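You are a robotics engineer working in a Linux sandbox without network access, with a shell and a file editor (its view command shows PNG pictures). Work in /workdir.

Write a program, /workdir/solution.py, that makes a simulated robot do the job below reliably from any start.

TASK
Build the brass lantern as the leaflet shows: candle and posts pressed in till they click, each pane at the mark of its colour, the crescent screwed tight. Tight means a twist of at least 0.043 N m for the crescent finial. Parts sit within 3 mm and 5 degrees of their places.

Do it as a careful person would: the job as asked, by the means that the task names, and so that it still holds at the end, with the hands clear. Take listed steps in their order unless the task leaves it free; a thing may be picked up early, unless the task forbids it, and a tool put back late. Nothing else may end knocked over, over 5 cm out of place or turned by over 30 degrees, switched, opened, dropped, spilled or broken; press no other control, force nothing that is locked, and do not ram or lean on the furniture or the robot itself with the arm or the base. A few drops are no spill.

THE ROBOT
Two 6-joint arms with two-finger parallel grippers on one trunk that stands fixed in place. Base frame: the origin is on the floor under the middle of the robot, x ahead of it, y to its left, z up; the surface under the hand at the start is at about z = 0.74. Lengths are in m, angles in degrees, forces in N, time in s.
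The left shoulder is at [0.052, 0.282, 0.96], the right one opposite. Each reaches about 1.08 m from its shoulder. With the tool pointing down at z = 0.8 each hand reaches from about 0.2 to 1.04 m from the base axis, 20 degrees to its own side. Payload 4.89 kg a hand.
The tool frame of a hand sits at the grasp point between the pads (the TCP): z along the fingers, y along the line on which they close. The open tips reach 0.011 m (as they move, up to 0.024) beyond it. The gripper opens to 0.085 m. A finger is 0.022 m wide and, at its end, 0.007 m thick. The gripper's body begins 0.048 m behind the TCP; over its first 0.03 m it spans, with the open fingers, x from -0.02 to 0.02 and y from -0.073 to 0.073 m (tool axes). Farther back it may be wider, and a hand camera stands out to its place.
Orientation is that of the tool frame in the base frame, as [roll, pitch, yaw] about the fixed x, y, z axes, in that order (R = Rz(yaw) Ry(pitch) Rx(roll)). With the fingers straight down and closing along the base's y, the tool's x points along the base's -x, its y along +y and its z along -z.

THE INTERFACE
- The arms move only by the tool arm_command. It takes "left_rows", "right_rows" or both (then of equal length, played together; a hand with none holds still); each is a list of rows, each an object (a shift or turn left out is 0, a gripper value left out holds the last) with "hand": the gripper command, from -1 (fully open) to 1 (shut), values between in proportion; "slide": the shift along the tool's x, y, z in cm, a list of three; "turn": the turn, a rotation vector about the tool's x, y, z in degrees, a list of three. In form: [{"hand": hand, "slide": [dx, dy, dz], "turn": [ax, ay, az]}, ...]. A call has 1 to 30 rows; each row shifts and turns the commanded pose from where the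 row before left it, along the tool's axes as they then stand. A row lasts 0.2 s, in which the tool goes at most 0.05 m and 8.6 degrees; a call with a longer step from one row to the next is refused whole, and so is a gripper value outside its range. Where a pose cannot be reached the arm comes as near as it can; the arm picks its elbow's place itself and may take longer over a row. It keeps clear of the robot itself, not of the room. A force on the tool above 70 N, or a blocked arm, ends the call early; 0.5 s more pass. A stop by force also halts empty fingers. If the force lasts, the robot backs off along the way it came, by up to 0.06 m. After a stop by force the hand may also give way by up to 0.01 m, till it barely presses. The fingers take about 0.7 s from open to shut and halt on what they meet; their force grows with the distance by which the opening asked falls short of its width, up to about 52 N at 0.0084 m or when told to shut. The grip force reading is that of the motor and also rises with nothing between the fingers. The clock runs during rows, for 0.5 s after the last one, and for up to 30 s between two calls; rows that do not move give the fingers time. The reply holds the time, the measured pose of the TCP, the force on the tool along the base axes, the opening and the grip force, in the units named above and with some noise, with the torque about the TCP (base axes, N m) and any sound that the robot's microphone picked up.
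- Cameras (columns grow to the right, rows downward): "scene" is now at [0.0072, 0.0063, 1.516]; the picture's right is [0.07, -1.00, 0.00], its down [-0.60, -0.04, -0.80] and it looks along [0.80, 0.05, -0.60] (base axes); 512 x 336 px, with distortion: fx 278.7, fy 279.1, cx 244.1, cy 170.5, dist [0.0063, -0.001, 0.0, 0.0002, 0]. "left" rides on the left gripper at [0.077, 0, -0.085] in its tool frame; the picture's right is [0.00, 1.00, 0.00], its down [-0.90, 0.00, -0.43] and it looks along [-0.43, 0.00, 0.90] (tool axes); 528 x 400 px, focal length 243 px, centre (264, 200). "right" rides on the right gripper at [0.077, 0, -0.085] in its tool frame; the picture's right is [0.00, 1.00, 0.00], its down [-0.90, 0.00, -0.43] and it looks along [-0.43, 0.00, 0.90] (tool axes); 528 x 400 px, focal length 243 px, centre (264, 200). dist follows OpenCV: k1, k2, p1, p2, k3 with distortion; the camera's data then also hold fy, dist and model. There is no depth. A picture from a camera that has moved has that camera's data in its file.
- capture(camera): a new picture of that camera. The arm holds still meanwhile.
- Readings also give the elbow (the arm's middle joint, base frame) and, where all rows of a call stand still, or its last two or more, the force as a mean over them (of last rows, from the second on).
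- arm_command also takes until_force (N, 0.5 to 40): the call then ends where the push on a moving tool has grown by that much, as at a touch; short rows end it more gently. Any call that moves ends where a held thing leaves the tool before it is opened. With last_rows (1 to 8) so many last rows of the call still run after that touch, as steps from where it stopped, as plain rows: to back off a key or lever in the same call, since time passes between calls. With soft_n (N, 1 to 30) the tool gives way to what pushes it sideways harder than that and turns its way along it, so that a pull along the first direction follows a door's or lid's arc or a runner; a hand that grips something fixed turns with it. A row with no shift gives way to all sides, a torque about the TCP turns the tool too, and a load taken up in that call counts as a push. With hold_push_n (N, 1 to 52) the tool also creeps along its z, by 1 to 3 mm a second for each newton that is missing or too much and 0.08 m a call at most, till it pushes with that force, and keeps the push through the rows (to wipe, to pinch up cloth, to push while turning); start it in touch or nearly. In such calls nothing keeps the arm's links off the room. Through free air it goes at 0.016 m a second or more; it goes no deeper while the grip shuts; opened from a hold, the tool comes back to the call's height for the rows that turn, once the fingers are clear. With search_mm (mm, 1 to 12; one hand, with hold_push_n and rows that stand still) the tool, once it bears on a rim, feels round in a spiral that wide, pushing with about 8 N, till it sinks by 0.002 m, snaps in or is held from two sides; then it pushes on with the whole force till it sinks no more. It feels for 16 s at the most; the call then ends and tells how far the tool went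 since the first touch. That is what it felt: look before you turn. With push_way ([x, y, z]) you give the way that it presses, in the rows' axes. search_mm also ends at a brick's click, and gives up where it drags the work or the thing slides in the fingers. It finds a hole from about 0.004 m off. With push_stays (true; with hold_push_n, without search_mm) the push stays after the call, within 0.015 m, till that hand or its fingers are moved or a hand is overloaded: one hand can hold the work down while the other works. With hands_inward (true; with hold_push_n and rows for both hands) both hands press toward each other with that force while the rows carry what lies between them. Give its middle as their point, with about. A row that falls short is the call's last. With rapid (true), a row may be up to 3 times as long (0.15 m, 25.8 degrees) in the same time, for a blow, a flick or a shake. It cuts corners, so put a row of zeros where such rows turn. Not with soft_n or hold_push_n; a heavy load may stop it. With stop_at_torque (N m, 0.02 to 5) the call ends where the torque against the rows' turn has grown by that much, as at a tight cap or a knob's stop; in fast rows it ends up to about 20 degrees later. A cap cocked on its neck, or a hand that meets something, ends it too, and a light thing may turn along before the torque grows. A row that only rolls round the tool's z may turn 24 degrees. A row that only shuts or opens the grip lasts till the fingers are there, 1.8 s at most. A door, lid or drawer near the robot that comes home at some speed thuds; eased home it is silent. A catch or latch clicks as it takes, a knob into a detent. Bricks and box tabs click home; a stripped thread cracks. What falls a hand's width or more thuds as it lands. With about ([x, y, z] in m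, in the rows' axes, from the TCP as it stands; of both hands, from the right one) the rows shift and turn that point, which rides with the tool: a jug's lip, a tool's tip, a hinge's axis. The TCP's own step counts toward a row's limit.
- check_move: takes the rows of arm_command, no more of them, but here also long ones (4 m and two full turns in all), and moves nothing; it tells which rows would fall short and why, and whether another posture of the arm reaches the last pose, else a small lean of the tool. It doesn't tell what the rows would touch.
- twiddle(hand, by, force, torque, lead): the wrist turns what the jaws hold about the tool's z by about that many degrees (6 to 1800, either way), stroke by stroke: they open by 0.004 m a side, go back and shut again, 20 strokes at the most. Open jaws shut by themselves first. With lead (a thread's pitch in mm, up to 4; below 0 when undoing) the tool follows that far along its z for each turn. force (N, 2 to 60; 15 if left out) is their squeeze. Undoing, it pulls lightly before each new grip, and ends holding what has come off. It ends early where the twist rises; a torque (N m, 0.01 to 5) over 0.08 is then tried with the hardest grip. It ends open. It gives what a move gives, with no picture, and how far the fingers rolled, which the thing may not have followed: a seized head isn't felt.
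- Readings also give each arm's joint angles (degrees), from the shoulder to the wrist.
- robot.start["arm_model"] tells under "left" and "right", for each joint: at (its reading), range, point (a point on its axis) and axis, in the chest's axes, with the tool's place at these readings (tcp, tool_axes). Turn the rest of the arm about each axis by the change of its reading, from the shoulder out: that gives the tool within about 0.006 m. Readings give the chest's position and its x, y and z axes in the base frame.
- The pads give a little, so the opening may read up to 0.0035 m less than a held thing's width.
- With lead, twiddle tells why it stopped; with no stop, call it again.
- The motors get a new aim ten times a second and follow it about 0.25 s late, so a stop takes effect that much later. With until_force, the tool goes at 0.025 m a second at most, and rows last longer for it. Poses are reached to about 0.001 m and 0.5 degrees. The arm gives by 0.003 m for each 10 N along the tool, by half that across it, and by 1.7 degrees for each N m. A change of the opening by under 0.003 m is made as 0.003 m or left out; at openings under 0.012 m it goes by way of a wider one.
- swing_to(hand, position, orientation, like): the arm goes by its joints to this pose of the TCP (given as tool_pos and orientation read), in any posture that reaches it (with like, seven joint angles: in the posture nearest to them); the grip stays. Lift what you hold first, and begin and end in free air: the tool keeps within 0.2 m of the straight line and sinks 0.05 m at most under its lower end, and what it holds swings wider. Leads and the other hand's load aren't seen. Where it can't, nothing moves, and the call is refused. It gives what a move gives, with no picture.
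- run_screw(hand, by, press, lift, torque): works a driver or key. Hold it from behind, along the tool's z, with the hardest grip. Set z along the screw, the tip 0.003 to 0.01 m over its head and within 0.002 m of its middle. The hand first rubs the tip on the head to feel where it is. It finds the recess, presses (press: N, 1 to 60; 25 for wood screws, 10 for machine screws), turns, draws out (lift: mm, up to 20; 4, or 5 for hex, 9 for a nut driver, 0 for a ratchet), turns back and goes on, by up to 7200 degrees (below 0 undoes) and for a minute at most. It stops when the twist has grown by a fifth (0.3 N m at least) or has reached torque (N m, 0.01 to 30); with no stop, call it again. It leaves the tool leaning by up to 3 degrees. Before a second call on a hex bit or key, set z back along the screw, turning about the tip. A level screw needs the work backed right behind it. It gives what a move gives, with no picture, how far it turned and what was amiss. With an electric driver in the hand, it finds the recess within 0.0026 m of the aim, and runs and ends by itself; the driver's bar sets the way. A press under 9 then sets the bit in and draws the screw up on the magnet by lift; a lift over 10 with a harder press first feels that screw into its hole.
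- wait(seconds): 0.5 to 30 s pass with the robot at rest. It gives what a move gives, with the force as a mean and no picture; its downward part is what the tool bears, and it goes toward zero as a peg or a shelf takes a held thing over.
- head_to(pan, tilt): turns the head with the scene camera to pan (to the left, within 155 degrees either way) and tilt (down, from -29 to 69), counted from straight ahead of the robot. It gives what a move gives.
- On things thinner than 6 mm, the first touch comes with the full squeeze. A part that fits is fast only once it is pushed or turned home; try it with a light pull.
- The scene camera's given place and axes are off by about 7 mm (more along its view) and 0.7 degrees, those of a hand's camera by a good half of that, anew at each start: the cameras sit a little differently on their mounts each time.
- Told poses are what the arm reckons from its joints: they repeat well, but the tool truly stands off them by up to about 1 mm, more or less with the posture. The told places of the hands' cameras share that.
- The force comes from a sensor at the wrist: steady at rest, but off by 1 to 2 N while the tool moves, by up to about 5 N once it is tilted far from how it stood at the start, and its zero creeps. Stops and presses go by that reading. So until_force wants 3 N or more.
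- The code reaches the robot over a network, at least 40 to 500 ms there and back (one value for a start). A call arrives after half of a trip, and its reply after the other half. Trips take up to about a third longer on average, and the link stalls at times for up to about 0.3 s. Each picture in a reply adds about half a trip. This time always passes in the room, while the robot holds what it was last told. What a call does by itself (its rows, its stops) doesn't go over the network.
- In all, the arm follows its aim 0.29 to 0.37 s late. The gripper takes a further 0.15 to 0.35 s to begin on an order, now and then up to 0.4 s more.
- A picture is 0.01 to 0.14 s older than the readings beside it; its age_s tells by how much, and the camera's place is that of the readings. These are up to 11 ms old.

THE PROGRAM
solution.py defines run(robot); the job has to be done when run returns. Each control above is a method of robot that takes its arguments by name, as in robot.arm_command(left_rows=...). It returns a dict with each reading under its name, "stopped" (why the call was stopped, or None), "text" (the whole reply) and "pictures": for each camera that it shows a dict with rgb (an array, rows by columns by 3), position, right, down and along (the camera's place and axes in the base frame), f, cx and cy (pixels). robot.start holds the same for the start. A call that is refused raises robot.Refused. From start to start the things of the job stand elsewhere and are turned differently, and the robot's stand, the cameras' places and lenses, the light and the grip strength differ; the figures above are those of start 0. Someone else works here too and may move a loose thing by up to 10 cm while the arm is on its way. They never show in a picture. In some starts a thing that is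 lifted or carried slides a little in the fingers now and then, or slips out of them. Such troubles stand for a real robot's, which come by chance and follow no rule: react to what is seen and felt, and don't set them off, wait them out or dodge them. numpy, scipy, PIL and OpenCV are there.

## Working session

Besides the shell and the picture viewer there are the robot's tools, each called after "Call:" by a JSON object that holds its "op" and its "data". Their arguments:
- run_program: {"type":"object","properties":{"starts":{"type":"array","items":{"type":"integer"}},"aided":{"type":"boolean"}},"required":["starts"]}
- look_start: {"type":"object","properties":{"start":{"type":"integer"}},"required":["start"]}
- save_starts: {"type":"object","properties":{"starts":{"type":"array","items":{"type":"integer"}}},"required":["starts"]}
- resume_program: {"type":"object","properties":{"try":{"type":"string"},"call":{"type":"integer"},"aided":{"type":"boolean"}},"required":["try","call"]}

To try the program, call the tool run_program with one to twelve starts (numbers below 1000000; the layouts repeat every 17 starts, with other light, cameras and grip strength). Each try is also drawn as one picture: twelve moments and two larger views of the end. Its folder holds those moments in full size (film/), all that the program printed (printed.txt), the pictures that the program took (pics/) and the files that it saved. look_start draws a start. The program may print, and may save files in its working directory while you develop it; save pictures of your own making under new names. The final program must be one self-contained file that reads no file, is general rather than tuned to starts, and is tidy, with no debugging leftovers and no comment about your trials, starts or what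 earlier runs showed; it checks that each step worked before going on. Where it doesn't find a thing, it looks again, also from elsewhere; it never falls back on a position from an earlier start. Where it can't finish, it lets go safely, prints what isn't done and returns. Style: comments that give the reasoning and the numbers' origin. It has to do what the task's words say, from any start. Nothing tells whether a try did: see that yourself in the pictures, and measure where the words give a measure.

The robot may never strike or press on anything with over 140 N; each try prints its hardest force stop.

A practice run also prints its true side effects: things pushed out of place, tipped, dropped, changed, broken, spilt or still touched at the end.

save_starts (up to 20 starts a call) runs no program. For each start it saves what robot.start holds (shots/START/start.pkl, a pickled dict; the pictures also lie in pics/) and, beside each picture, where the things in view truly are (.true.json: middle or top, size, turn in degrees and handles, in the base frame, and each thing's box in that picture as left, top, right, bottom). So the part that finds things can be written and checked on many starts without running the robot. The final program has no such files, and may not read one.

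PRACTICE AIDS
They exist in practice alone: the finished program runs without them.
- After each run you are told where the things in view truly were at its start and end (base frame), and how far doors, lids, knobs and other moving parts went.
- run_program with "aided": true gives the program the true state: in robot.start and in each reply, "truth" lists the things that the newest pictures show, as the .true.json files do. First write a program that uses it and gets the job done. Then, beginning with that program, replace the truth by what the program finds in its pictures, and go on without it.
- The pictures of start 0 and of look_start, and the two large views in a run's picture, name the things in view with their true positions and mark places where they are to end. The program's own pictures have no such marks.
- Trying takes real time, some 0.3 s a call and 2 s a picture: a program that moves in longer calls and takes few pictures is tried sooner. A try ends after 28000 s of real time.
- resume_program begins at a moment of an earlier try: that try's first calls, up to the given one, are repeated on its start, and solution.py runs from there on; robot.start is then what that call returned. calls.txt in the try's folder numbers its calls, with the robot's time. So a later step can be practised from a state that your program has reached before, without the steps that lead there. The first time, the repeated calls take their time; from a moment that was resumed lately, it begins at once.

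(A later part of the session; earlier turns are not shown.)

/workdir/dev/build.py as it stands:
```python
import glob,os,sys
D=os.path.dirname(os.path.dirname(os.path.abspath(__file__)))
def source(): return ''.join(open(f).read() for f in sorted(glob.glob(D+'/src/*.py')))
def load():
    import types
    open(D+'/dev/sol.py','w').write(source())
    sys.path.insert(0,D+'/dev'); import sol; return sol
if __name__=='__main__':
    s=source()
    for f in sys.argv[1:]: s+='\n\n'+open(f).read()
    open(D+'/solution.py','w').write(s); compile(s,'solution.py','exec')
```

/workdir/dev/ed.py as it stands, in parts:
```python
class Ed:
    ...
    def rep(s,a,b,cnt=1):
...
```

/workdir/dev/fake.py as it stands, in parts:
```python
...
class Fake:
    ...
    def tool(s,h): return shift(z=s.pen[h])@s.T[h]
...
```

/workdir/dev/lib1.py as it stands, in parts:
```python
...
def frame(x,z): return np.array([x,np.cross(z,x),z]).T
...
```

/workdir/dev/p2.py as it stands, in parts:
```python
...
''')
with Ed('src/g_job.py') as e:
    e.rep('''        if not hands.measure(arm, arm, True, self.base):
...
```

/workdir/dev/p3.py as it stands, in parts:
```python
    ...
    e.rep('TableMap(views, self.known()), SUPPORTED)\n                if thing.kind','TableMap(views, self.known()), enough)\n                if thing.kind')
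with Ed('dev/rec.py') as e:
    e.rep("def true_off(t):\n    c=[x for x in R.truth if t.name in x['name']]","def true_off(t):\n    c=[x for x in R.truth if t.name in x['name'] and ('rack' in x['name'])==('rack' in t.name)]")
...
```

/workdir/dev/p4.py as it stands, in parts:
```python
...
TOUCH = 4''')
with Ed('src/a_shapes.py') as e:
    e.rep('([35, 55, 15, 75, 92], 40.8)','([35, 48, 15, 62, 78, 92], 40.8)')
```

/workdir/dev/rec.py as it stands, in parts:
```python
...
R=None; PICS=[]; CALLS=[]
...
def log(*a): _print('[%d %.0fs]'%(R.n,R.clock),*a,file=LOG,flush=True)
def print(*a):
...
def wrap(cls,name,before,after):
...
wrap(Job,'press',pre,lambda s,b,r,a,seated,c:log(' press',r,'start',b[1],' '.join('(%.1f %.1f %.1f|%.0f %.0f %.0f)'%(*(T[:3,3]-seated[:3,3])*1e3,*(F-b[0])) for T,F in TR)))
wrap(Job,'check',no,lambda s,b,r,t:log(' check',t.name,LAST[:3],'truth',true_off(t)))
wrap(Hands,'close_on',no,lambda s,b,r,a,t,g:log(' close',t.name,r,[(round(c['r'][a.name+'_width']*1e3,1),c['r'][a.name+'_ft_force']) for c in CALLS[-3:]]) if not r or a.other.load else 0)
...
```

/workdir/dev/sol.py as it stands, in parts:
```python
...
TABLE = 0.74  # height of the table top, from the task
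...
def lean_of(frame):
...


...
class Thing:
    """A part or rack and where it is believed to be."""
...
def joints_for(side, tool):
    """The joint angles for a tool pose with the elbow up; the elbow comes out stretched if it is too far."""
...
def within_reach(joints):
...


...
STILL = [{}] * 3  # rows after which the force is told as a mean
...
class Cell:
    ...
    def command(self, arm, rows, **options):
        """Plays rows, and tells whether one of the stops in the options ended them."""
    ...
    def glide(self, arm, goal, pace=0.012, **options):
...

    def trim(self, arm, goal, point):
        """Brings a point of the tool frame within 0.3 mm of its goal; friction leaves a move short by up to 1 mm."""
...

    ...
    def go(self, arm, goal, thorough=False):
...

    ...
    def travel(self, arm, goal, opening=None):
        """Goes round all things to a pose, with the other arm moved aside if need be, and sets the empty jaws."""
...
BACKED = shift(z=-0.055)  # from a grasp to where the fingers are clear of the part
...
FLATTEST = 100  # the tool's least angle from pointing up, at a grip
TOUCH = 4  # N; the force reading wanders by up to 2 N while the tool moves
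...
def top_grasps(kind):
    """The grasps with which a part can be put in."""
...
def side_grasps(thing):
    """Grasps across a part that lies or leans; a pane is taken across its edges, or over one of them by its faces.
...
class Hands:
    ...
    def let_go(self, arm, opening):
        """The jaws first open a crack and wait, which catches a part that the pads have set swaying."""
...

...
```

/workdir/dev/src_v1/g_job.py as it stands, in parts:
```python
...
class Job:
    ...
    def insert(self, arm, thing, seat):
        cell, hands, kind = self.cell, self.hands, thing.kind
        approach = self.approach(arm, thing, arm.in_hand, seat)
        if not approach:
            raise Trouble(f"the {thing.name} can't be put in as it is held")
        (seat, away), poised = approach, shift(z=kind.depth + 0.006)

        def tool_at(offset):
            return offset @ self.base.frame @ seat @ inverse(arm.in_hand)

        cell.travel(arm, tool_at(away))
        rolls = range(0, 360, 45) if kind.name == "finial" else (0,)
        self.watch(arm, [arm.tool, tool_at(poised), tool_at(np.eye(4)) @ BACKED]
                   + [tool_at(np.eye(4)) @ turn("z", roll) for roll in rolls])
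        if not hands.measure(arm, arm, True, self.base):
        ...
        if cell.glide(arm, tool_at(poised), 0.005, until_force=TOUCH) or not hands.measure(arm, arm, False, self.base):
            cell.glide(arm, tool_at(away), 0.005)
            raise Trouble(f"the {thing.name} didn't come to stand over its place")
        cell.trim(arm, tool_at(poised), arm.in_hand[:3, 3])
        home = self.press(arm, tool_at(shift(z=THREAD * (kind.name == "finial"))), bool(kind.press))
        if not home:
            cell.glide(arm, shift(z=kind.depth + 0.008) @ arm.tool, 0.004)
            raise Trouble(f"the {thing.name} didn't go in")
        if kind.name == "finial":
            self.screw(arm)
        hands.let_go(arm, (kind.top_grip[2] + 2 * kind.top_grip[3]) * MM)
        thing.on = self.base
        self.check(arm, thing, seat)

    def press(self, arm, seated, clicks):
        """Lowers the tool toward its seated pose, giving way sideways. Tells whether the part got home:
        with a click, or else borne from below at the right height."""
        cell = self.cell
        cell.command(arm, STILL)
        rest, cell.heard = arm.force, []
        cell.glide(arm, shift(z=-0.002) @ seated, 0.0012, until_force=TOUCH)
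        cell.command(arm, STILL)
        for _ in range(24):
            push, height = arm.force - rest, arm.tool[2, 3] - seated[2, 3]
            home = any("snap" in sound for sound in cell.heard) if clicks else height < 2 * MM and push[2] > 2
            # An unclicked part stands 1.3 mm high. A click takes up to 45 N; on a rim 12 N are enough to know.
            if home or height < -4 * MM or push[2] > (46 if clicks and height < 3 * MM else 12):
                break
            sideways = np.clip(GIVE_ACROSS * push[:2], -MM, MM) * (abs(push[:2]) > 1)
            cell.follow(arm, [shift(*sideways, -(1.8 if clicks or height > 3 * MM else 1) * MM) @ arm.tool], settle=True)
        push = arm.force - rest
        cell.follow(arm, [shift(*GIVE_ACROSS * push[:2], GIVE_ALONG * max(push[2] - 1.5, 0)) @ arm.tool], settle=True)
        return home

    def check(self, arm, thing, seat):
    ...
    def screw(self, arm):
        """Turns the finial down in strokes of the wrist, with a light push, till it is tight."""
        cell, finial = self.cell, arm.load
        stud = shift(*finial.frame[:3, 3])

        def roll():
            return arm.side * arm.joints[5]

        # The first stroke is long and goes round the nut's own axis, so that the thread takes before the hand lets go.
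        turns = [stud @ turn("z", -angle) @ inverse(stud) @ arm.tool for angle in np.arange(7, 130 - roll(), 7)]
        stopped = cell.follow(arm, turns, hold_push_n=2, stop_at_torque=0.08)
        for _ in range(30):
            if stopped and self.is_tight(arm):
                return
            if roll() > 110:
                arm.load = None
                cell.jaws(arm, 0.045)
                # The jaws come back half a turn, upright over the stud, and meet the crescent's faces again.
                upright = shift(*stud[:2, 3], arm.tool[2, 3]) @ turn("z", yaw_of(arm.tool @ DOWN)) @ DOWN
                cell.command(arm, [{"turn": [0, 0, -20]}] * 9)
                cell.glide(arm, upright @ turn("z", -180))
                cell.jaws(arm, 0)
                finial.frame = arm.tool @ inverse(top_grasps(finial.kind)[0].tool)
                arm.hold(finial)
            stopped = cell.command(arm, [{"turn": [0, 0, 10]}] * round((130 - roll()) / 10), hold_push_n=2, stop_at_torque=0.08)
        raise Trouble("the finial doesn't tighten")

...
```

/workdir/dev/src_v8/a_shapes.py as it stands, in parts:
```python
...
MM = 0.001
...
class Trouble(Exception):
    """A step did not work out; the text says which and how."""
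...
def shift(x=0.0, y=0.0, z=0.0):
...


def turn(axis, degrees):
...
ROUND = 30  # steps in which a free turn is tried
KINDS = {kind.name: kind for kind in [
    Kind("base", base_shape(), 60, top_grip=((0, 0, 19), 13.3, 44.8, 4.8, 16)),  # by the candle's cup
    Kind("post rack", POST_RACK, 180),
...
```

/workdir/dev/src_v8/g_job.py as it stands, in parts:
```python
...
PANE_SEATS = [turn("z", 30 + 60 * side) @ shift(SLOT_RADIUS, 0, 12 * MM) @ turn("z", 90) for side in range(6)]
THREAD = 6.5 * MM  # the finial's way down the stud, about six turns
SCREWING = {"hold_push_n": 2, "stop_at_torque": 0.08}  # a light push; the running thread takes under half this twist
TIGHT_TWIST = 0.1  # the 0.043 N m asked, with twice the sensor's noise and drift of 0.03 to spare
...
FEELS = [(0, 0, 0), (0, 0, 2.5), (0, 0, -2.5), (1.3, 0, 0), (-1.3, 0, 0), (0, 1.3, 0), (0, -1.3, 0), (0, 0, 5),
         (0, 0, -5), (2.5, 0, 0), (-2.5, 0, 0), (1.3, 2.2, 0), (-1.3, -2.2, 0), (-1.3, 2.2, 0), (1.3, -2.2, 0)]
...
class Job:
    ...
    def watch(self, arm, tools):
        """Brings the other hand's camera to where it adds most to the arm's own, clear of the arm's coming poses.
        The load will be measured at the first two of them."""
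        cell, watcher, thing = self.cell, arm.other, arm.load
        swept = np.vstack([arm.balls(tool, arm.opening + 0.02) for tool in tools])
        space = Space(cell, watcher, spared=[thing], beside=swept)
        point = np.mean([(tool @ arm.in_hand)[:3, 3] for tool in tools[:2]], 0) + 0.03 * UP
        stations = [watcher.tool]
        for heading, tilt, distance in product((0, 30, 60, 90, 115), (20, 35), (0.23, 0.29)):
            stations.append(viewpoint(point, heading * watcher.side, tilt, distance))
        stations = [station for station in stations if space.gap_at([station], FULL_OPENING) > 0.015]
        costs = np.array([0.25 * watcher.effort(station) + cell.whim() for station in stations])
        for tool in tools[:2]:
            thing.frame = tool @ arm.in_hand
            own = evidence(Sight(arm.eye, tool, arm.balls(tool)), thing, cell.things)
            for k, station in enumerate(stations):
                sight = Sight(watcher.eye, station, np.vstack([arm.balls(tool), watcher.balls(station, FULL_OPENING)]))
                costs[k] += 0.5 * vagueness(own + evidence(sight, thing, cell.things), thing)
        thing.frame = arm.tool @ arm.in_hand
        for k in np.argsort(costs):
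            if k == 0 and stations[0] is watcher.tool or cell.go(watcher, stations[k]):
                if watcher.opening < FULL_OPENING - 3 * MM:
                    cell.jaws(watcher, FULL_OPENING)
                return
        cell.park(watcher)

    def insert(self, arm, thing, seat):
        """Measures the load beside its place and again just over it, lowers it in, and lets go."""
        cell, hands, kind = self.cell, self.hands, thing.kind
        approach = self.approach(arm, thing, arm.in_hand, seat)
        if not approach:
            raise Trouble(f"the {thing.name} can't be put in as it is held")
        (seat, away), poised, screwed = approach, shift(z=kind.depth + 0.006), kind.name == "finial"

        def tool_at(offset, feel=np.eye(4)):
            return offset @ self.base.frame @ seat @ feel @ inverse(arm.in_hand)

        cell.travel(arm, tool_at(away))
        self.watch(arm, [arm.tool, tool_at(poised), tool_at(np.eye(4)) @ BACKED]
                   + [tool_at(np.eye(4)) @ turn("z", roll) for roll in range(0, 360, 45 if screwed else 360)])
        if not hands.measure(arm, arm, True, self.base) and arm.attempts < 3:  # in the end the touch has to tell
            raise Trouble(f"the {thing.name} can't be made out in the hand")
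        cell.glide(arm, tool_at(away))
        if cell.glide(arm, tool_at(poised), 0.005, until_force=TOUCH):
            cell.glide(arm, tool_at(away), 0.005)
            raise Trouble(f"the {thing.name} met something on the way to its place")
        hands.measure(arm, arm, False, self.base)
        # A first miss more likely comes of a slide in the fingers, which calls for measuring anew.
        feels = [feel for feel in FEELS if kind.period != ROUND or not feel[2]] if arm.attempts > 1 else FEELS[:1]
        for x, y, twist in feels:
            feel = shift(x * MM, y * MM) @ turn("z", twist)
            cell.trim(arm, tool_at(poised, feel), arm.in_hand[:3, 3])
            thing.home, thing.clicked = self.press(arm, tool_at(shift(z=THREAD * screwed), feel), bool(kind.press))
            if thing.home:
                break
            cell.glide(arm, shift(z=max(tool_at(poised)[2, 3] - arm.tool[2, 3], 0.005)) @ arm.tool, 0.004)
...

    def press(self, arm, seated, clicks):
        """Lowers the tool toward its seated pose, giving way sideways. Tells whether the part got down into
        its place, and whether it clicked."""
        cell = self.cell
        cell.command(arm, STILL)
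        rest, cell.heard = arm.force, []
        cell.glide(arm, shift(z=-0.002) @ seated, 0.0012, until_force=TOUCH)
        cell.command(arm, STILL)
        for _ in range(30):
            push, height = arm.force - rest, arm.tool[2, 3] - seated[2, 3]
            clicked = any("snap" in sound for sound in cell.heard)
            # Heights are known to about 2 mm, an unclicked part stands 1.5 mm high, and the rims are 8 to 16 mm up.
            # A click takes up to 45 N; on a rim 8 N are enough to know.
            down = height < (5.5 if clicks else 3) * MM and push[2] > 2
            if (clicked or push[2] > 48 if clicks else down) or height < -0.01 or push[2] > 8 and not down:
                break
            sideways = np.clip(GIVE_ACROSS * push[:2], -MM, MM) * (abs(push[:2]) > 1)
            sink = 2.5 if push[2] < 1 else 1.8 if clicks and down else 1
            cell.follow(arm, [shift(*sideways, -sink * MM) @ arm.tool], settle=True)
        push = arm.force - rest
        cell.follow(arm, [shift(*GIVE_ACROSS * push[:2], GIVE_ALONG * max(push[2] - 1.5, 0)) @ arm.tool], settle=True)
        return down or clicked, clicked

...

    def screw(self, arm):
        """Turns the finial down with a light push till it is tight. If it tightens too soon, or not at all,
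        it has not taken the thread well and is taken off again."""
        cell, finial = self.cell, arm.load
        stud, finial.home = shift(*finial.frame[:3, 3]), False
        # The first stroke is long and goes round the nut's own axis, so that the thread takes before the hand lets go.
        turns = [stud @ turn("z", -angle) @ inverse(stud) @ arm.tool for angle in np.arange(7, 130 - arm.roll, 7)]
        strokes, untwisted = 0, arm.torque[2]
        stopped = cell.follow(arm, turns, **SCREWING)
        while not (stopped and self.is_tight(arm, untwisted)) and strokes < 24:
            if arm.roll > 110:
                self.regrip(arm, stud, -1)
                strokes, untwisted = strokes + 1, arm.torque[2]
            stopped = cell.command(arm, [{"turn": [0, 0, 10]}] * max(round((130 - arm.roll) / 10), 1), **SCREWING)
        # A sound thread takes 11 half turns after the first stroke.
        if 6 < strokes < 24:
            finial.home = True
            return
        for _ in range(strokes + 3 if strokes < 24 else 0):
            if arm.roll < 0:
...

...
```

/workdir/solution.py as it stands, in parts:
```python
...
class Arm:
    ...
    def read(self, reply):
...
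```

View /workdir/view/b.png

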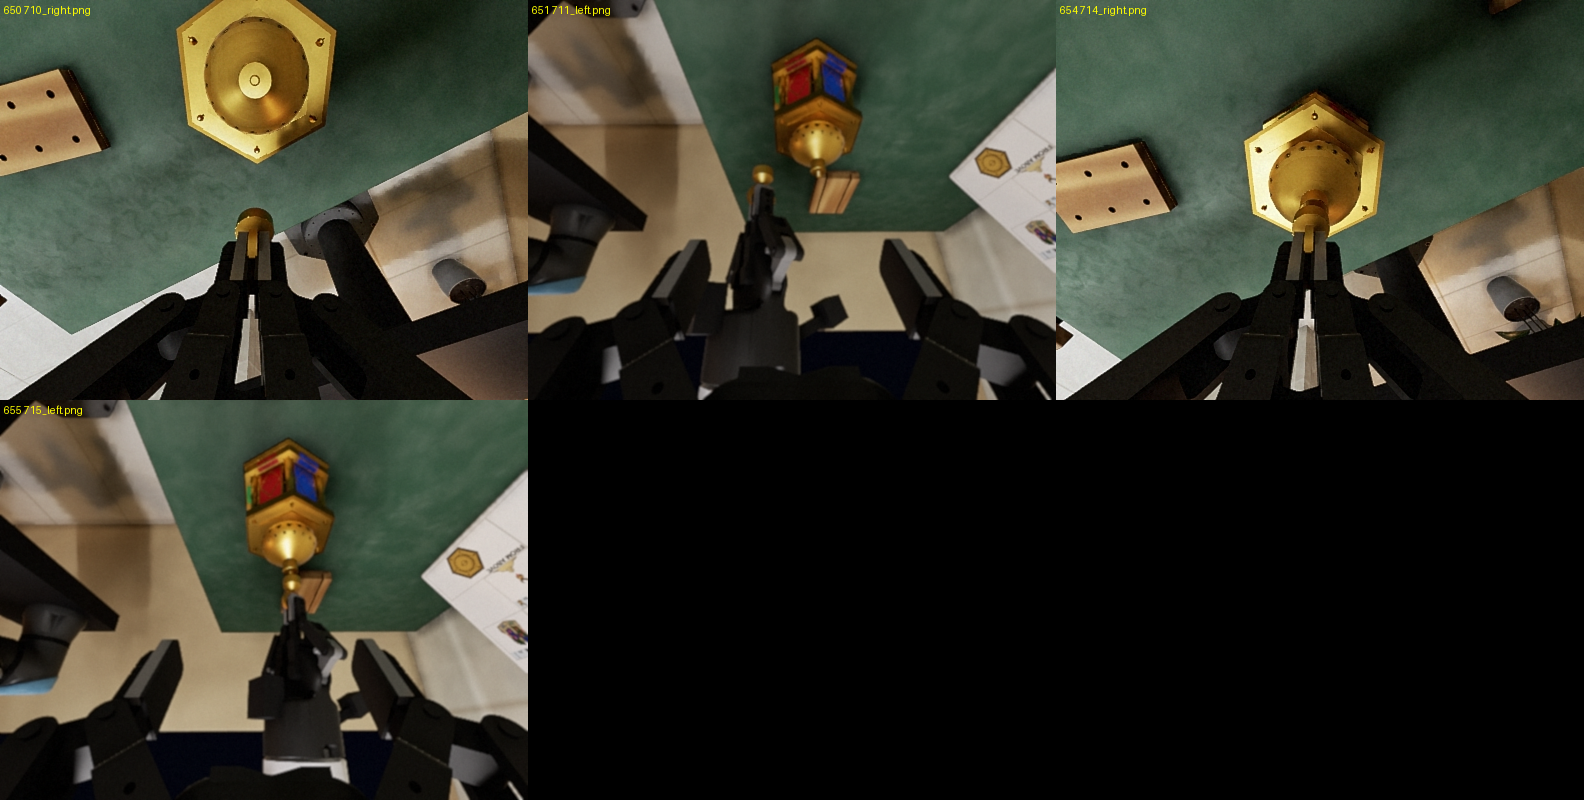

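View /workdir/view/a.png

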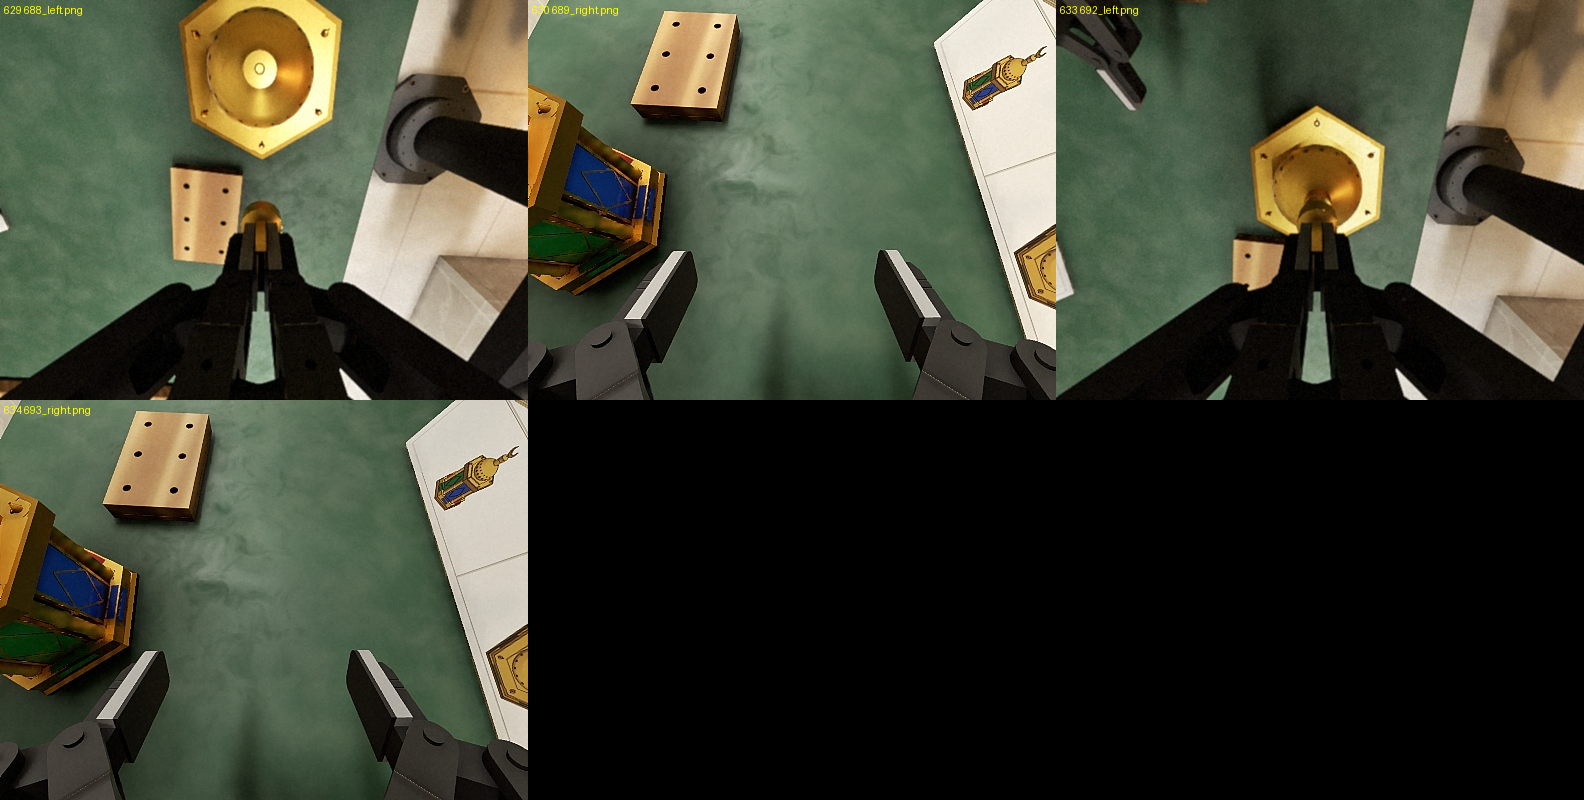

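```bash
cd /workdir; cat dev/ed.py; python - <<'EOF'
import sys; sys.path.insert(0,'dev')
from ed import Ed
with Ed('src/g_job.py') as e:
    e.rep('''THREAD = 6.5 * MM  # the finial's way down the stud, about six turns
''','')
    e.rep("(20, 35), (0.23, 0.29)):","(20, 35), (0.23, 0.29, 0.35)):")
    e.rep('''        (seat, away), poised, screwed = approach, shift(z=kind.depth + 0.006), kind.name == "finial"
''','''        (seat, away), poised = approach, shift(z=kind.depth + 0.006)
''')
    e.rep('''        self.watch(arm, [arm.tool, tool_at(poised), tool_at(np.eye(4)) @ BACKED]
                   + [tool_at(np.eye(4)) @ turn("z", roll) for roll in range(0, 360, 45 if screwed else 360)])
''','''        self.watch(arm, [arm.tool, tool_at(poised), tool_at(np.eye(4)), tool_at(np.eye(4)) @ BACKED])
''')
    a=e.s.index('        # A first miss more likely'); b=e.s.index('    def press(self')
    e.s=e.s[:a]+'''        if kind.name == "finial":
            cell.travel(arm.other, arm.other.retreat)  # the screwing hand's camera will swing all round
            self.start_thread(arm, tool_at(poised))
            self.screw(arm)
        else:
            # A first miss more likely comes of a slide in the fingers, which calls for measuring anew.
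            feels = [shift(x * MM, y * MM) @ turn("z", twist) for x, y, twist in FEELS[:1 if arm.attempts < 2 else None]
                     if kind.period != ROUND or not twist]
            self.sink(arm, [(tool_at(poised, feel), tool_at(np.eye(4), feel)) for feel in feels])
            thing.frame = self.base.frame @ seat
        thing.on = self.base
        hands.let_go(arm, (kind.top_grip[2] + 2 * kind.top_grip[3]) * MM)

    def sink(self, arm, ways):
        """Tries the ways, each a poised and a seated tool pose, until the load goes in."""
        cell, thing = self.cell, arm.load
        for poised, seated in ways:
            cell.trim(arm, poised, arm.in_hand[:3, 3])
            thing.home, thing.clicked = self.press(arm, seated, bool(thing.kind.press))
            if thing.home:
                return
            cell.glide(arm, shift(z=max(poised[2, 3] - arm.tool[2, 3], 0.005)) @ arm.tool, 0.004)
        cell.glide(arm, shift(z=0.012) @ arm.tool, 0.004)
        raise Trouble(f"the {thing.name} didn't go in")

'''+e.s[b:]
    e.rep('''    def screw(self, arm):
''','''    def start_thread(self, arm, poised):
        """Sets the nut on the stud. It takes the thread 2.3 mm below the stud's top, which is less than its height
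        in the hand is known to. So the top is felt first with the nut's flat underside, half way out to its edge."""
        cell = self.cell

        def touch(above):
            cell.trim(arm, above, arm.in_hand[:3, 3])
            cell.glide(arm, shift(z=-0.025) @ arm.tool, 0.0012, until_force=TOUCH)
            cell.command(arm, 2 * STILL, hold_push_n=3)  # the same push each time, so that the heights compare
            return arm.tool[2, 3]

        top = touch(poised @ shift(y=7 * MM))
        cell.glide(arm, shift(z=0.004) @ arm.tool)
        if touch(shift(z=arm.tool[2, 3] - poised[2, 3]) @ poised) > top - 1.2 * MM:
            cell.command(arm, STILL, hold_push_n=3, search_mm=6)
        if arm.tool[2, 3] > top - 1.2 * MM:
            cell.glide(arm, shift(z=0.025) @ arm.tool, 0.004)
            raise Trouble("the finial didn't find the stud")

    def screw(self, arm):
''')
    e.rep('''        stud, finial.home = shift(*finial.frame[:3, 3]), False
        # The first stroke is long and goes round the nut's own axis, so that the thread takes before the hand lets go.
''','''        stud = shift(*finial.frame[:3, 3])
        # The first stroke is long and goes round the nut's own axis, so that it sits firmly before the hand lets go.
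''')
with Ed('src/a_shapes.py') as e:
    e.rep("top_grip=((0, 0, 19), 13.3, 44.8, 4.8, 16)),","top_grip=((0, 0, 26), 13.3, 44.8, 4.8, 33)),")
EOF
cat dev/plan.py; cat src/e_finder.py
```

```text
class Ed:
    def __init__(s,p): s.p='/workdir/'+p; s.s=open(s.p).read()
    def __enter__(s): return s
    def __exit__(s,t,*a):
        if t is None: open(s.p,'w').write(s.s)
    def rep(s,a,b,cnt=1):
        assert s.s.count(a)==cnt,(a,s.s.count(a)); s.s=s.s.replace(a,b)
    def between(s,a,b,new):
        i=s.s.index(a); j=s.s.index(b,i) if b else len(s.s); s.s=s.s[:i]+new+s.s[j:]
# planning only: true places are given, no pictures.  python plan.py seed...  (seed<17: the layout itself)
from fake import *
import fake
def synth(seed):
    d=np.random.default_rng(seed); have=sorted(int(f[8:-4]) for f in glob.glob('layouts/*.pkl'))
    if seed<17: return _layout(seed)
    while 1:
        L=_layout(have[d.integers(len(have))]); roots=L[:7]
        for k,t in enumerate(roots):
            G=[t]+(L[7:13] if k==1 else L[13:] if k==2 else []); c=shift(*t.frame[:2,3],0)
            others=[o for o in L if o not in G]; P=cKDTree(np.vstack([carry(o.frame,o.shape.coarse_skin)[:,:2] for o in others]))
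            for _ in range(60):
                M=shift(*d.normal(0,.035,2),0)@c@turn('z',d.uniform(-180,180))@inverse(c); Q=carry(M@t.frame,t.shape.coarse_skin)[:,:2]; m=(M@t.frame)[:2,3]
                if P.query(Q)[0].min()>.025 and np.hypot(*m)<(1.0 if k in(1,2) else 1.06) and m[0]>.62 and abs(m[1])<.44 and Q[:,0].max()<1.09:
                    for o in G: o.frame=M@o.frame
                    break
        return L
_layout=fake.layout; fake.layout=synth
Fake.pic=lambda s,h:{'rgb':np.zeros((400,528,3),np.uint8)}
class NoView:
    def belies(s,t): return False
Cell.view=lambda s,a,r:NoView()
def nofit(G,*a,**k):
    for g in G: g.points,g.support=100,.9
sol.fit=nofit
def survey(s):
    c=s.cell; R=c.robot
    for t,o in zip(c.things,R.things): t.frame=o.frame; t.doubted=False; t.shape=o.shape; t.colour=int(o.shape.stuffs[-1]) if t.name=='pane' else None; t.obj=o
    s.marks=[RED,GREEN,BLUE]*2; s.base.period=360; c.floor=TABLE
    xs,ys=np.meshgrid(TableMap.XS,TableMap.YS,indexing='ij'); c.to_edge=np.maximum(np.minimum(np.minimum(xs-.49,1.3-xs),.7-abs(ys)),0)
    x0=R.leaf.frame[0,3]; c.backdrop=np.array([(x0+.27*up,y,TABLE+up) for y,up in product(np.arange(-.22,.22,.01),np.arange(0,.3,.01))])
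    c.left,c.right=.62,min(-.6,min(t.middle[1] for t in c.things)-.24)
Finder.survey=survey; Finder.calibrate=lambda s:None
def find_again(s,t): t.frame=t.obj.frame; t.doubted=False; return True
Finder.find_again=find_again
_ho=Hands.hand_over
def ho(s,g,*a): print('  hand over',g.load.name); _ho(s,g,*a)
Hands.hand_over=ho
_p=print
sol.print=lambda *a: None if a[0].startswith('Done') else _p(*a)
if __name__=='__main__':
    for i in sys.argv[1:]:
        t=time.time(); r=Fake(int(i)); print('== layout',i,[(o.name,o.frame[:2,3].round(2).tolist()) for o in r.things[:7]]); run(r); r.report(); print('cpu %.0f'%(time.time()-t),flush=True)


# ---------------------------------------------------------------------------------------------
# Finding the things
# ---------------------------------------------------------------------------------------------

# (x, y, heading, tilt, distance) of views that show the right half of the table from several sides.
TOUR = [(0.68, -0.2, 20, -10, 0.42), (0.85, -0.25, -50, 5, 0.42), (0.98, -0.3, 0, 10, 0.38),
        (0.82, -0.25, 10, 0, 0.42), (0.85, -0.15, 55, 15, 0.4), (0.82, -0.1, 100, 0, 0.42)]
SECOND_TOUR = [(0.62, -0.05, 80, -15, 0.42), (0.65, -0.38, 0, -15, 0.42), (0.9, -0.45, -20, 5, 0.38),
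               (1.0, -0.3, 35, 15, 0.36), (1.0, -0.05, 20, 15, 0.34), (0.85, -0.1, -30, -5, 0.36)]
# Shares of an outline that lie on edges: a solid in its place has 0.6 to 0.9, a misplaced one mostly under 0.3.
SURE, SUPPORTED = 0.56, 0.45


class Finder:
    def __init__(self, cell):
        self.cell = cell
        self.base, post_rack, pane_rack = Thing("base"), Thing("post rack"), Thing("pane rack")
        self.posts = [Thing("post", hole, post_rack, POST_HOLES) for hole in POST_HOLES]
        self.panes = [Thing("pane", groove, pane_rack, PANE_GROOVES) for groove in PANE_GROOVES]
        self.loose = {name: Thing(name) for name in ("crown", "dome", "candle", "finial")}
        cell.things = [self.base, post_rack, pane_rack, *self.loose.values(), *self.posts, *self.panes]
        for thing in cell.things:
            thing.doubted = not thing.on
        self.marks = None

    def views_from(self, arm, stations):
        """Pictures from those stations (point, heading, tilt, distance) to which there is a way."""
        views, space = [], Space(self.cell, arm)
        for point, heading, tilt, distance in stations:
            tool = viewpoint(point, heading * arm.side, tilt, distance)
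            if not arm.load and space.gap_at([tool], FULL_OPENING) > TIGHT:
                with suppress(NoWay):
                    self.cell.travel(arm, tool, FULL_OPENING)
                    views.append(self.cell.look(arm))
        return views

    def tour(self, stations):
        views = []
        for arm in self.cell.arms:
            if not arm.other.load:
                self.cell.park(arm.other)
            views += self.views_from(arm, [((x, y * arm.side, TABLE), *rest) for x, y, *rest in stations])
        return views

    def known(self):
        return [thing for thing in self.cell.things if not thing.doubted and not (thing.on and thing.on.doubted)]

    def doubted(self):
        return [thing for thing in self.cell.things if thing.doubted]

    def settle(self, thing, views, spread, alone=False):
        """Fits a thing, alone or with all that stands in it, to the nearest views, and gives the fitted guess."""
        views = sorted(views, key=lambda view: -view.shows(*view.project(thing.middle[None])).sum()
                       + np.linalg.norm(view.camera[:3, 3] - thing.middle))[:7]
        guess = Guess([thing] if alone else self.cell.group(thing), spread)
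        things = list(dict.fromkeys(self.known() + self.cell.group(thing.on or thing)))
        fit([guess], views, things, 6, view_spread=[1] * len(views))
        guess.support *= guess.points > 40
        return guess

    def standing(self, part, views):
        """The support for a part in its berth. In a rack it counts double, as brass hardly shows against wood."""
        support = self.settle(part, views, (1.5, 1.5, 1.5, 2, 2, 2)).support
        return support if part.on is self.base else min(2 * support, 1)

    def search(self, thing, views, table_map, enough):
        """Looks for a thing in its berths and all over the table, in each way that it can rest. Unless the best
        find has enough support the thing stays doubted, but is left there for a closer look."""
        group, trials = self.cell.group(thing), [(0, 0, thing.frame, None)]
        local = [inverse(thing.frame) @ member.frame for member in group]

        def put(frame):
            for member, within in zip(group, local):
                member.frame = frame @ within

        for rest in thing.kind.rests:
            layout = [(member.shape, rest @ within) for member, within in zip(group, local)]
            for score, spot in table_map.search(layout, thing.period if lean_of(rest) < 1 else 360):
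                put(spot @ rest)
                support = self.settle(thing, views, (6, 6, 0, 0, 0, 8)).support
                trials.append((score * support ** 2, support, thing.frame, None))
        for thing.on, thing.frame in self.cell.vacant(thing):
            support = self.standing(thing, views)
            trials.append((0.5 * support ** 2 * (support > SUPPORTED), support, thing.frame, thing.on))
        _, support, frame, thing.on = max(trials, key=lambda trial: trial[0])
        thing.doubted = support < enough
        put(frame)

    def looks_round(self, thing, distance=0.33):
        """Pictures from several sides of the place where a thing is thought to be, by the nearer hand if it can."""
        views, point = [], thing.middle
        stations = [(point, *slant, distance) for slant in ((-35, 0), (15, 15), (75, 0), (40, 25))]
        for arm in sorted(self.cell.arms, key=lambda arm: arm.side * point[1]):
            if len(views) < 3:
                views += self.views_from(arm, stations)
        return views

    def survey(self):
        """Finds all things, and reads the colours of the marks and panes."""
        cell = self.cell
        views = [cell.view(arm, cell.robot.start) for arm in cell.arms]
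        for count, stations in enumerate((TOUR, None, SECOND_TOUR, None) * 2):
            if count == 4:  # someone may have moved a thing between the pictures
                views = []
                for thing in cell.things:
                    thing.doubted = not thing.on
            if stations:
                views += self.tour(stations)
            else:  # a closer look at what is missing, or else at the colours
                for thing in self.doubted() or [self.base, self.panes[0].on]:
                    views += self.looks_round(thing)
            # Big things first: they show how the cameras sit, which sharpens the map for the small ones.
            for names in (("base",), ("post rack", "pane rack", "crown", "dome"), ("candle", "finial")):
                table_map = TableMap(views, self.known())
                for thing in self.doubted():
                    if thing.name in names:
                        self.search(thing, views, table_map, SURE if stations else SUPPORTED)
                guesses = [Guess(cell.group(thing), (4, 4, 0, 0, 0, 3)) for thing in self.known() if not thing.on]
                if guesses:
                    fit(guesses, views, self.known(), 6, mount_spread=(3, 0.4))
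            if not self.doubted() and self.read_colours(views):
                cell.floor, cell.to_edge = TABLE, table_map.distance_to_edge()
                cell.backdrop = table_map.backdrop(cell.things)
                across = TableMap.YS[cell.to_edge.any(0)]  # a wall can only stand beyond the table
                cell.left, cell.right = max(cell.left, across.max()), min(cell.right, across.min())
                return
        missing = ", ".join(thing.name for thing in self.doubted())
        raise Trouble(f"not found: {missing}" if missing else "the panes' colours don't match the marks")

    def read_colours(self, views):
        def colour(frame, ys, zs):
            points = carry(frame, [(0, y * MM, z * MM) for y, z in product(ys, zs)])
            u, v = np.hstack([view.eye.true_hues(view.rgb_at(points, self.cell.things)) for view in views])
            # With wood showing through it, blue glass comes as far as (0.6, 0.3); red begins at (1.2, -0.3).
            return 0 if len(u) < 15 else RED if np.median(u) > 0.9 else BLUE if np.median(v) > -0.2 else GREEN

        marks = [colour(self.base.frame @ turn("z", 30 + 60 * side) @ shift(60.3 * MM), range(-12, 13, 4), [28])
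                 for side in range(6)]
        colours = [colour(pane.frame @ turn("z", 90), (-10, 0, 10), range(35, 90, 10)) for pane in self.panes]
        if sorted(marks) != sorted(colours) or not all(marks):
            return False
        self.marks, self.base.shape, self.base.period = marks, base_shape(tuple(marks)), 360
        for pane, stuff in zip(self.panes, colours):
            pane.colour, pane.shape = stuff, pane_shape(stuff)
        return True

    def calibrate(self):
        """Measures how each camera sits on its hand. Near and far views from several sides tell a shift from a turn."""
        for arm in self.cell.arms:
            stations = [(-50, -12, 0.2), (0, -5, 0.33), (30, 20, 0.2), (110, -12, 0.2), (70, 0, 0.28)]
            views = self.views_from(arm, [(self.base.middle, *station) for station in stations])
            if len(views) > 2 and not self.base.doubted:
                fit([Guess([self.base], (4, 4, 0, 0, 0, 3))], views, self.known(), 8, (3, 0.4), [0.3] * len(views))

    def clear_doubts(self):
        """Finds all doubted things again. With one hand full the other may not get to see them all,
        but only the base can't wait."""
        for thing in self.cell.things:
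            if thing.doubted:
                try:
                    found = self.find_again(thing)
                finally:
                    self.cell.floor = TABLE
                if not found and (thing is self.base or not any(arm.load for arm in self.cell.arms)):
                    raise Lost(f"the {thing.name} can't be found")

    def find_again(self, thing):
        """Looks for a thing that may have moved or fallen: round where it was, and then all over the table.
        Each tour begins with new pictures, as the thing may have moved on since the last."""
        cell, foot, views = self.cell, thing.frame[:3, 3], []
        before = Guess(cell.group(thing), np.zeros(6))
        for arm in cell.arms:
            if padded(arm.balls())[:, 2].min() < ABOVE_ALL + 0.03 and not arm.load:
                cell.park(arm)
        for stations in (None, None, TOUR, None, SECOND_TOUR + TOUR, None, TOUR, None):
            cell.floor, enough = ABOVE_ALL, SUPPORTED if views and not stations else SURE
            views = self.tour(stations) if stations else views + self.looks_round(thing)
            if not views:
                continue
            thing.doubted = self.settle(thing, views, (3, 3, 0, 0, 0, 3)).support < SURE + 0.1
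            if thing.doubted:
                self.search(thing, views, TableMap(views, self.known()), enough)
                if thing.kind.depth and not thing.on:  # one of the small parts
                    self.choose(thing, [thing.frame] + leaning_poses(thing, views, self.known()), views, foot)
                elif thing.doubted and "rack" in thing.name:
                    self.take_stock(thing, views)
            lying = thing.kind.side_grip and not (thing.doubted or thing.on)
            if lying and all(other.kind.side_grip for other in self.doubted()):
                # Nothing tall is astray, so the hand can go low. Only from there do a post's two ends look different.
                cell.floor = TABLE
                near = self.looks_round(thing, 0.17)
                self.choose(thing, [thing.frame], near if len(near) > 1 else near + views, foot)
                views += near
            if not thing.doubted:
                return True
        before.undo()
        return False

    def take_stock(self, rack, views):
        """If the rack itself is where it is thought to be, the parts that aren't seen in it are to be looked for."""
        if self.settle(rack, views, np.zeros(6), alone=True).support > SUPPORTED:
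            for part in self.cell.group(rack)[1:]:
                if self.standing(part, views) < SUPPORTED:
                    part.on, part.doubted = None, True

    def choose(self, thing, frames, views, foot):
        """Leaves a loose part in the best fit from some poses, each tried both ways round. A pane looks the same
        both ways; it will have toppled away from where its foot came down."""
        flip, trials = shift(*thing.shape.middle) @ turn("y", 180) @ shift(*-thing.shape.middle), []
        for frame in frames:
            for thing.frame in (frame, frame @ flip):
                guess = self.settle(thing, views, (4, 4, 4, 8, 8, 8))
                likelier = np.linalg.norm(thing.frame[:2, 3] - foot[:2]) < np.linalg.norm(thing.middle[:2] - foot[:2])
                trials.append((guess.merit * (1.06 if likelier else 1), guess.support, thing.frame))
        _, support, thing.frame = max(trials, key=lambda trial: trial[0])
        thing.doubted, laid = support < SUPPORTED, thing.laid()
        if abs(carry(laid, thing.shape.corners) - carry(thing.frame, thing.shape.corners)).max() < 3 * MM:
            thing.frame = laid

    def clear_spots(self, thing, wanted, movable=(), planned=(), pitch=7):
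        """Places on the table for a thing, best first: near the wanted one, and a hand's width from the edge and
        the other things, more from tall ones. The movable things count for less, planned ones as if they were there."""
        xs, ys = np.meshgrid(TableMap.XS, TableMap.YS, indexing="ij")
        cost = 0.25 * np.hypot(xs - wanted[0], ys - wanted[1]) + 1.5 * np.maximum(0.21 - self.cell.to_edge, 0)
        cost[self.cell.to_edge < 0.11] = np.inf
        if thing is self.base:  # an arm can work on the lantern's top up to 0.84 m away, if the other can make room
            cost += 4 * np.maximum(np.hypot(xs - shoulder(1)[0], abs(ys) - shoulder(1)[1]) - 0.84, 0)
            cost += 2 * np.maximum(abs(ys) - 0.13, 0)
        else:  # within these bounds a part can be gripped whichever way it comes to lie
            cost += np.maximum(abs(ys) - 0.3, 0) + np.maximum(abs(xs - 0.75) - 0.15, 0)
        for other in [*self.cell.things, *planned]:
            if not other.on and not self.cell.holder(other) and other is not thing:
                group = self.cell.group(other)
                distance = TableMap.distance_to(group)
                tall = any(member.middle[2] > TABLE + 0.03 for member in group)
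                crowding = 2 * np.maximum(0.14 - distance, 0) + tall * np.maximum(0.19 - distance, 0)
                crowding[distance < thing.shape.radius + 0.012] = np.inf
                cost += np.minimum(crowding, 0.11) if other in movable else crowding
        xs, ys, cost = (layer[::pitch, ::pitch].ravel() for layer in (xs, ys, cost))
        return [(xs[k], ys[k]) for k in np.argsort(cost) if np.isfinite(cost[k])]
```

```bash
cd /workdir; export OMP_NUM_THREADS=1 OPENBLAS_NUM_THREADS=1; python dev/build.py; cd dev; cat off.py | head -20; cat > reachmap.py <<'EOF'
from off import *
import sol
arms=(-1,1)
def ok(thing,grasps,lift=.03):
    for g in grasps:
        t=thing.frame@g.tool
        if lean_of(t)>FLATTEST and any(all(within_reach(joints_for(s,u)) for u in (t,t@BACKED,shift(z=lift)@t)) for s in arms): return True
    return False
for name,z in (('base',0),('crown',0),('dome',0),('post',.01),('pane',.008),('candle',0),('finial',0)):
    row=[]
    for y in (0,.1,.2,.3,.4,.5):
        far=[]
        for yaw in range(0,180,30):
            x=1.2
            while x>.6:
                t=Thing(name); t.frame=shift(x,y,TABLE+z)@turn('z',yaw)@(t.kind.rests[0] if name in('candle','finial') else np.eye(4))
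                if ok(t,top_grasps(t.kind)+(side_grasps(t) if name in('candle','finial') else [])): break
                x-=.01
            far.append(x)
        row.append('%.2f-%.2f'%(min(far),max(far)))
    print(name.ljust(7),*row)
EOF
python reachmap.py; python - <<'EOF'
import glob,json,numpy as np,collections
D=collections.defaultdict(list)
for f in glob.glob('/workdir/shots/*/pics/*scene*.true.json')+glob.glob('/workdir/shots/*/*scene*.true.json'):
    j=json.load(open(f)); j=j if isinstance(j,list) else j.get('things',j)
    for t in j:
        c=t.get('centre') or t.get('middle')
        if c: D[t['name']].append(c)
for k,v in D.items(): v=np.array(v); print(k,len(v),v.min(0),v.max(0))
EOF
```

```text
import build,pickle,glob,time,sys; build.load()
from sol import *
from truthw import *
from sv import mont
np.set_printoptions(precision=2,suppress=True,linewidth=170)
SIDE={'right':1,'left':-1}
def survey_views(f):
    d=pickle.load(open(f,'rb')); eyes={v['h']:Eye(v['rgb']) for v in d['views'][:2]}; V=[]
    for v in d['views']:
        s=SIDE[v['h']]; T=pose(v['p'],v['R']); O=pose(*v['other'])
        V.append(View(eyes[v["h"]],T,np.vstack([arm_balls(s,joints_for(s,T),v['w'])[1],arm_balls(-s,joints_for(-s,O),.085)[1]]),v["rgb"])); V[-1].rgb=v['rgb']
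    return V,eyes,d['truth']
def overlay(view,things,which=None,scale=3,crop=None,mask=False):
    im=cv2.resize(view.raw,None,fx=scale,fy=scale,interpolation=cv2.INTER_CUBIC); P=[]
    if mask:
        m=cv2.resize(np.isfinite(view.robot_depth).astype(np.uint8),None,fx=scale,fy=scale,interpolation=cv2.INTER_NEAREST); im[m>cv2.erode(m,np.ones((3,3)))]=(255,0,255)
    for t in which or things:
        o=Outline(view,view.camera,t,things)
        if not len(o.points): continue
        off,w=pick_edges(o.scan(view,3),np.zeros(len(o.points)),1); P.append(o.pixels)
base    1.01-1.01 1.05-1.05 1.07-1.07 1.09-1.09 1.10-1.10 1.10-1.10
crown   1.03-1.03 1.07-1.07 1.10-1.10 1.11-1.12 1.11-1.12 1.11-1.12
dome    1.02-1.02 1.06-1.06 1.08-1.08 1.10-1.10 1.11-1.11 1.11-1.11
post    1.01-1.01 1.05-1.05 1.07-1.07 1.09-1.09 1.10-1.10 1.10-1.10
pane    0.91-0.97 0.92-1.01 0.96-1.04 0.96-1.06 0.96-1.07 0.96-1.06
candle  1.00-1.07 1.02-1.10 1.06-1.13 1.08-1.15 1.08-1.16 1.07-1.15
finial  1.00-1.03 1.02-1.06 1.05-1.09 1.06-1.11 1.07-1.12 1.07-1.11
lantern base 17 [ 0.752 -0.183  0.754] [0.913 0.04  0.754]
red pane 34 [ 0.706 -0.459  0.798] [ 0.96  -0.126  0.798]
green pane 34 [ 0.725 -0.52   0.798] [ 0.969 -0.252  0.798]
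blue pane 34 [ 0.739 -0.436  0.798] [ 0.952 -0.123  0.798]
lantern crown 17 [0.952 0.018 0.747] [1.026 0.251 0.747]
lantern dome 17 [ 0.734 -0.403  0.781] [ 1.056 -0.01   0.781]
battery candle 17 [ 0.692 -0.098  0.758] [0.897 0.242 0.758]
lantern post 102 [ 0.709 -0.006  0.806] [0.962 0.451 0.806]
```

```bash
cd /workdir; cat runs/02[3-9]_*/printed.txt runs/030_*/printed.txt | grep -o "Trying again.*" | cut -c15-70 | sort | uniq -c | sort -rn | head -40; ls -d runs/02[3-9]_* runs/030_* | wc -l
```

```text
     46 the post slipped out of the left hand.
     36 the pane slipped out of the right hand.
     32 no hand can grip the pane.
     22 the pane had to be moved to where it can be gripped well
     14 the pane didn't go in.
     12 the post can't be found.
     12 no hand can grip the post.
     12 no hand can grip the dome.
     12 no hand can grip the base.
     11 the finial had to be drawn into the open.
      8 the pane rack can't be found.
      7 the finial slipped out of the left hand.
      7 the candle slipped out of the left hand.
      6 the finial slipped out of the right hand.
      6 the finial has shifted in the right hand.
      5 the crown slipped out of the left hand.
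      4 the dome slipped out of the right hand.
      4 the candle isn't where it was.
      4 the base slipped out of the right hand.
      3 there is no clear way for the right arm.
      3 the dome isn't where it was.
      3 the base isn't where it was.
      2 the post has shifted in the left hand.
      2 the post didn't go in.
      2 the pane slipped out of the left hand.
      2 the grip missed the crown.
      2 the grip missed the base.
      2 the finial met something on the way to its place.
      2 the finial is to be gripped anew.
      2 the finial didn't go in.
      2 the finial can't be put in as it is held.
      2 the dome didn't go in.
      2 the candle slipped out of the right hand.
      2 not found: post.
      1 the right hand missed the post.
      1 the right arm was stopped: stopped in row 7 (right hand)
      1 the right arm was stopped: stopped in row 24 (right hand
      1 the right arm was stopped: stopped in row 11 (right hand
      1 the post isn't where it was.
      1 the post is to be gripped anew.
86
```

```bash
cd /workdir; python dev/build.py dev/rec.py; python - <<'EOF'
import sys; sys.path.insert(0,'dev')
from ed import Ed
with Ed('dev/rec.py') as e:
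    e.rep("wrap(Job,'check',","wrap(Job,'start_thread',lambda s,a,p:R.n,lambda s,b,r,a,p:log(' thread',' '.join('%s(%.1f %.1f %.1f|%.1f)'%('S' if 'search_mm' in c['k'] else 'H' if 'hold_push_n' in c['k'] else '',*(np.array(c['r'][a.name+'_tool_pos'])-p[:3,3])*1e3,c['r'][a.name+'_ft_force'][2]) for c in CALLS if c['n']>b and len(c['k'])>1)))\nwrap(Job,'check',")
EOF
python dev/build.py dev/rec.py; python -c "import ast;ast.parse(open('solution.py').read())"; cat dev/drop.py; cat dev/dragtest.py
```

```text
# ---- dev only: lets each listed part go once at a random point of its way
DROP={'post':.45,'pane':.55,'candle':.5,'crown':.5,'dome':.5,'finial':.5}; STOP_AFTER=None
DICE=None; SEEN=set(); _go=Cell.go
def go(self,arm,goal,thorough=False):
    global DICE
    if DICE is None: DICE=np.random.default_rng(int(abs(R.start['left_tool_pos'][0]*1e4+R.start['pictures']['left']['rgb'].sum())))
    t=arm.load
    if t and id(t) not in SEEN and t.name in DROP and len(t.berths)>(t.name in('post','pane')):
        way=route(Space(self,arm,beside=arm.other.balls()),goal,self.dice if thorough else None)
        if way:
            SEEN.add(id(t))
            if DICE.random()<DROP[t.name]:
                s=np.cumsum([apart(a,b)[0] for a,b in zip([arm.tool]+way,way)]); k=int(np.searchsorted(s,DICE.random()*s[-1]))
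                rows,last=[],arm.tool
                for tool in way[:k+3]:
                    for ahead in line(last,tool,ROW_SLIDE):
                        step,last=step_between(last,ahead),ahead; rows.append({"slide":(100*step[:3]).tolist(),"turn":np.degrees(step[3:]).tolist()})
                rows[max(len(rows)-4,0)].update(jaw_row(arm.opening+.008))
                log('DROP',t.name,'at %d of %d (%.2f of %.2f m)'%(k,len(way),s[k],s[-1]),(way[k]@arm.in_hand)[:3,3]*1e3)
                arm.load=None; self.command(arm,rows+[{}]*2); arm.load=t; self.jaws(arm,0); log('DROP failed')
    return _go(self,arm,goal,thorough)
Cell.go=go
_add=Job.add
def add(self,thing,seat):
    try: _add(self,thing,seat)
    except Trouble as e:
        print('FAILED',thing.name,e); arm=self.cell.holder(thing)
        if arm: arm.load=None; self.cell.jaws(arm,.085)
        if thing.doubted: self.cell.things.remove(thing)
Job.add=add
# ---- dev only: lays a pane and a post on the table and drags them
def build(self):
    f,c,h=self.finder,self.cell,self.hands
    f.survey()
    for t in (min(f.panes,key=lambda p:p.middle[0]),min(f.posts,key=lambda p:p.middle[0])):
        arm,g=next(h.picks(t,top_grasps(t.kind))); h.pick(arm,t,g)
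        x,y=f.clear_spots(t,WORK_PLACE)[0]
        goal=shift(x,y,TABLE+.005)@turn('z',yaw_of(t.frame))@turn('x',20)@inverse(arm.in_hand)
        c.travel(arm,shift(z=.03)@goal); c.glide(arm,goal); h.let_go(arm,.04)
        t.frame=t.laid(); t.doubted=True; f.clear_doubts()
        for k in range(2):
            before=t.middle; log('lies',t.name,before*1e3,t.frame[:3,2],true_off(t))
            _cs=f.clear_spots; want=before[:2]+[(0.07,0.02),(-.03,-.07)][k]; f.clear_spots=lambda *a,**kk:[want]
            n0=len(CALLS); r=h.drag(t); f.clear_spots=_cs
            for x in CALLS[n0:]: log('   ',x['n'],{a:b for a,b in x['k'].items() if 'rows' not in a},[(x['r'][s+'_tool_pos'],x['r'][s+'_ft_force']) for s in ('left','right') if s+'_rows' in x['k']],x['r']['stopped'])
            f.clear_doubts(); print('dragged',t.name,r,(t.middle-before)*1e3,'wanted',(want-before[:2])*1e3)
Job.build=build
```

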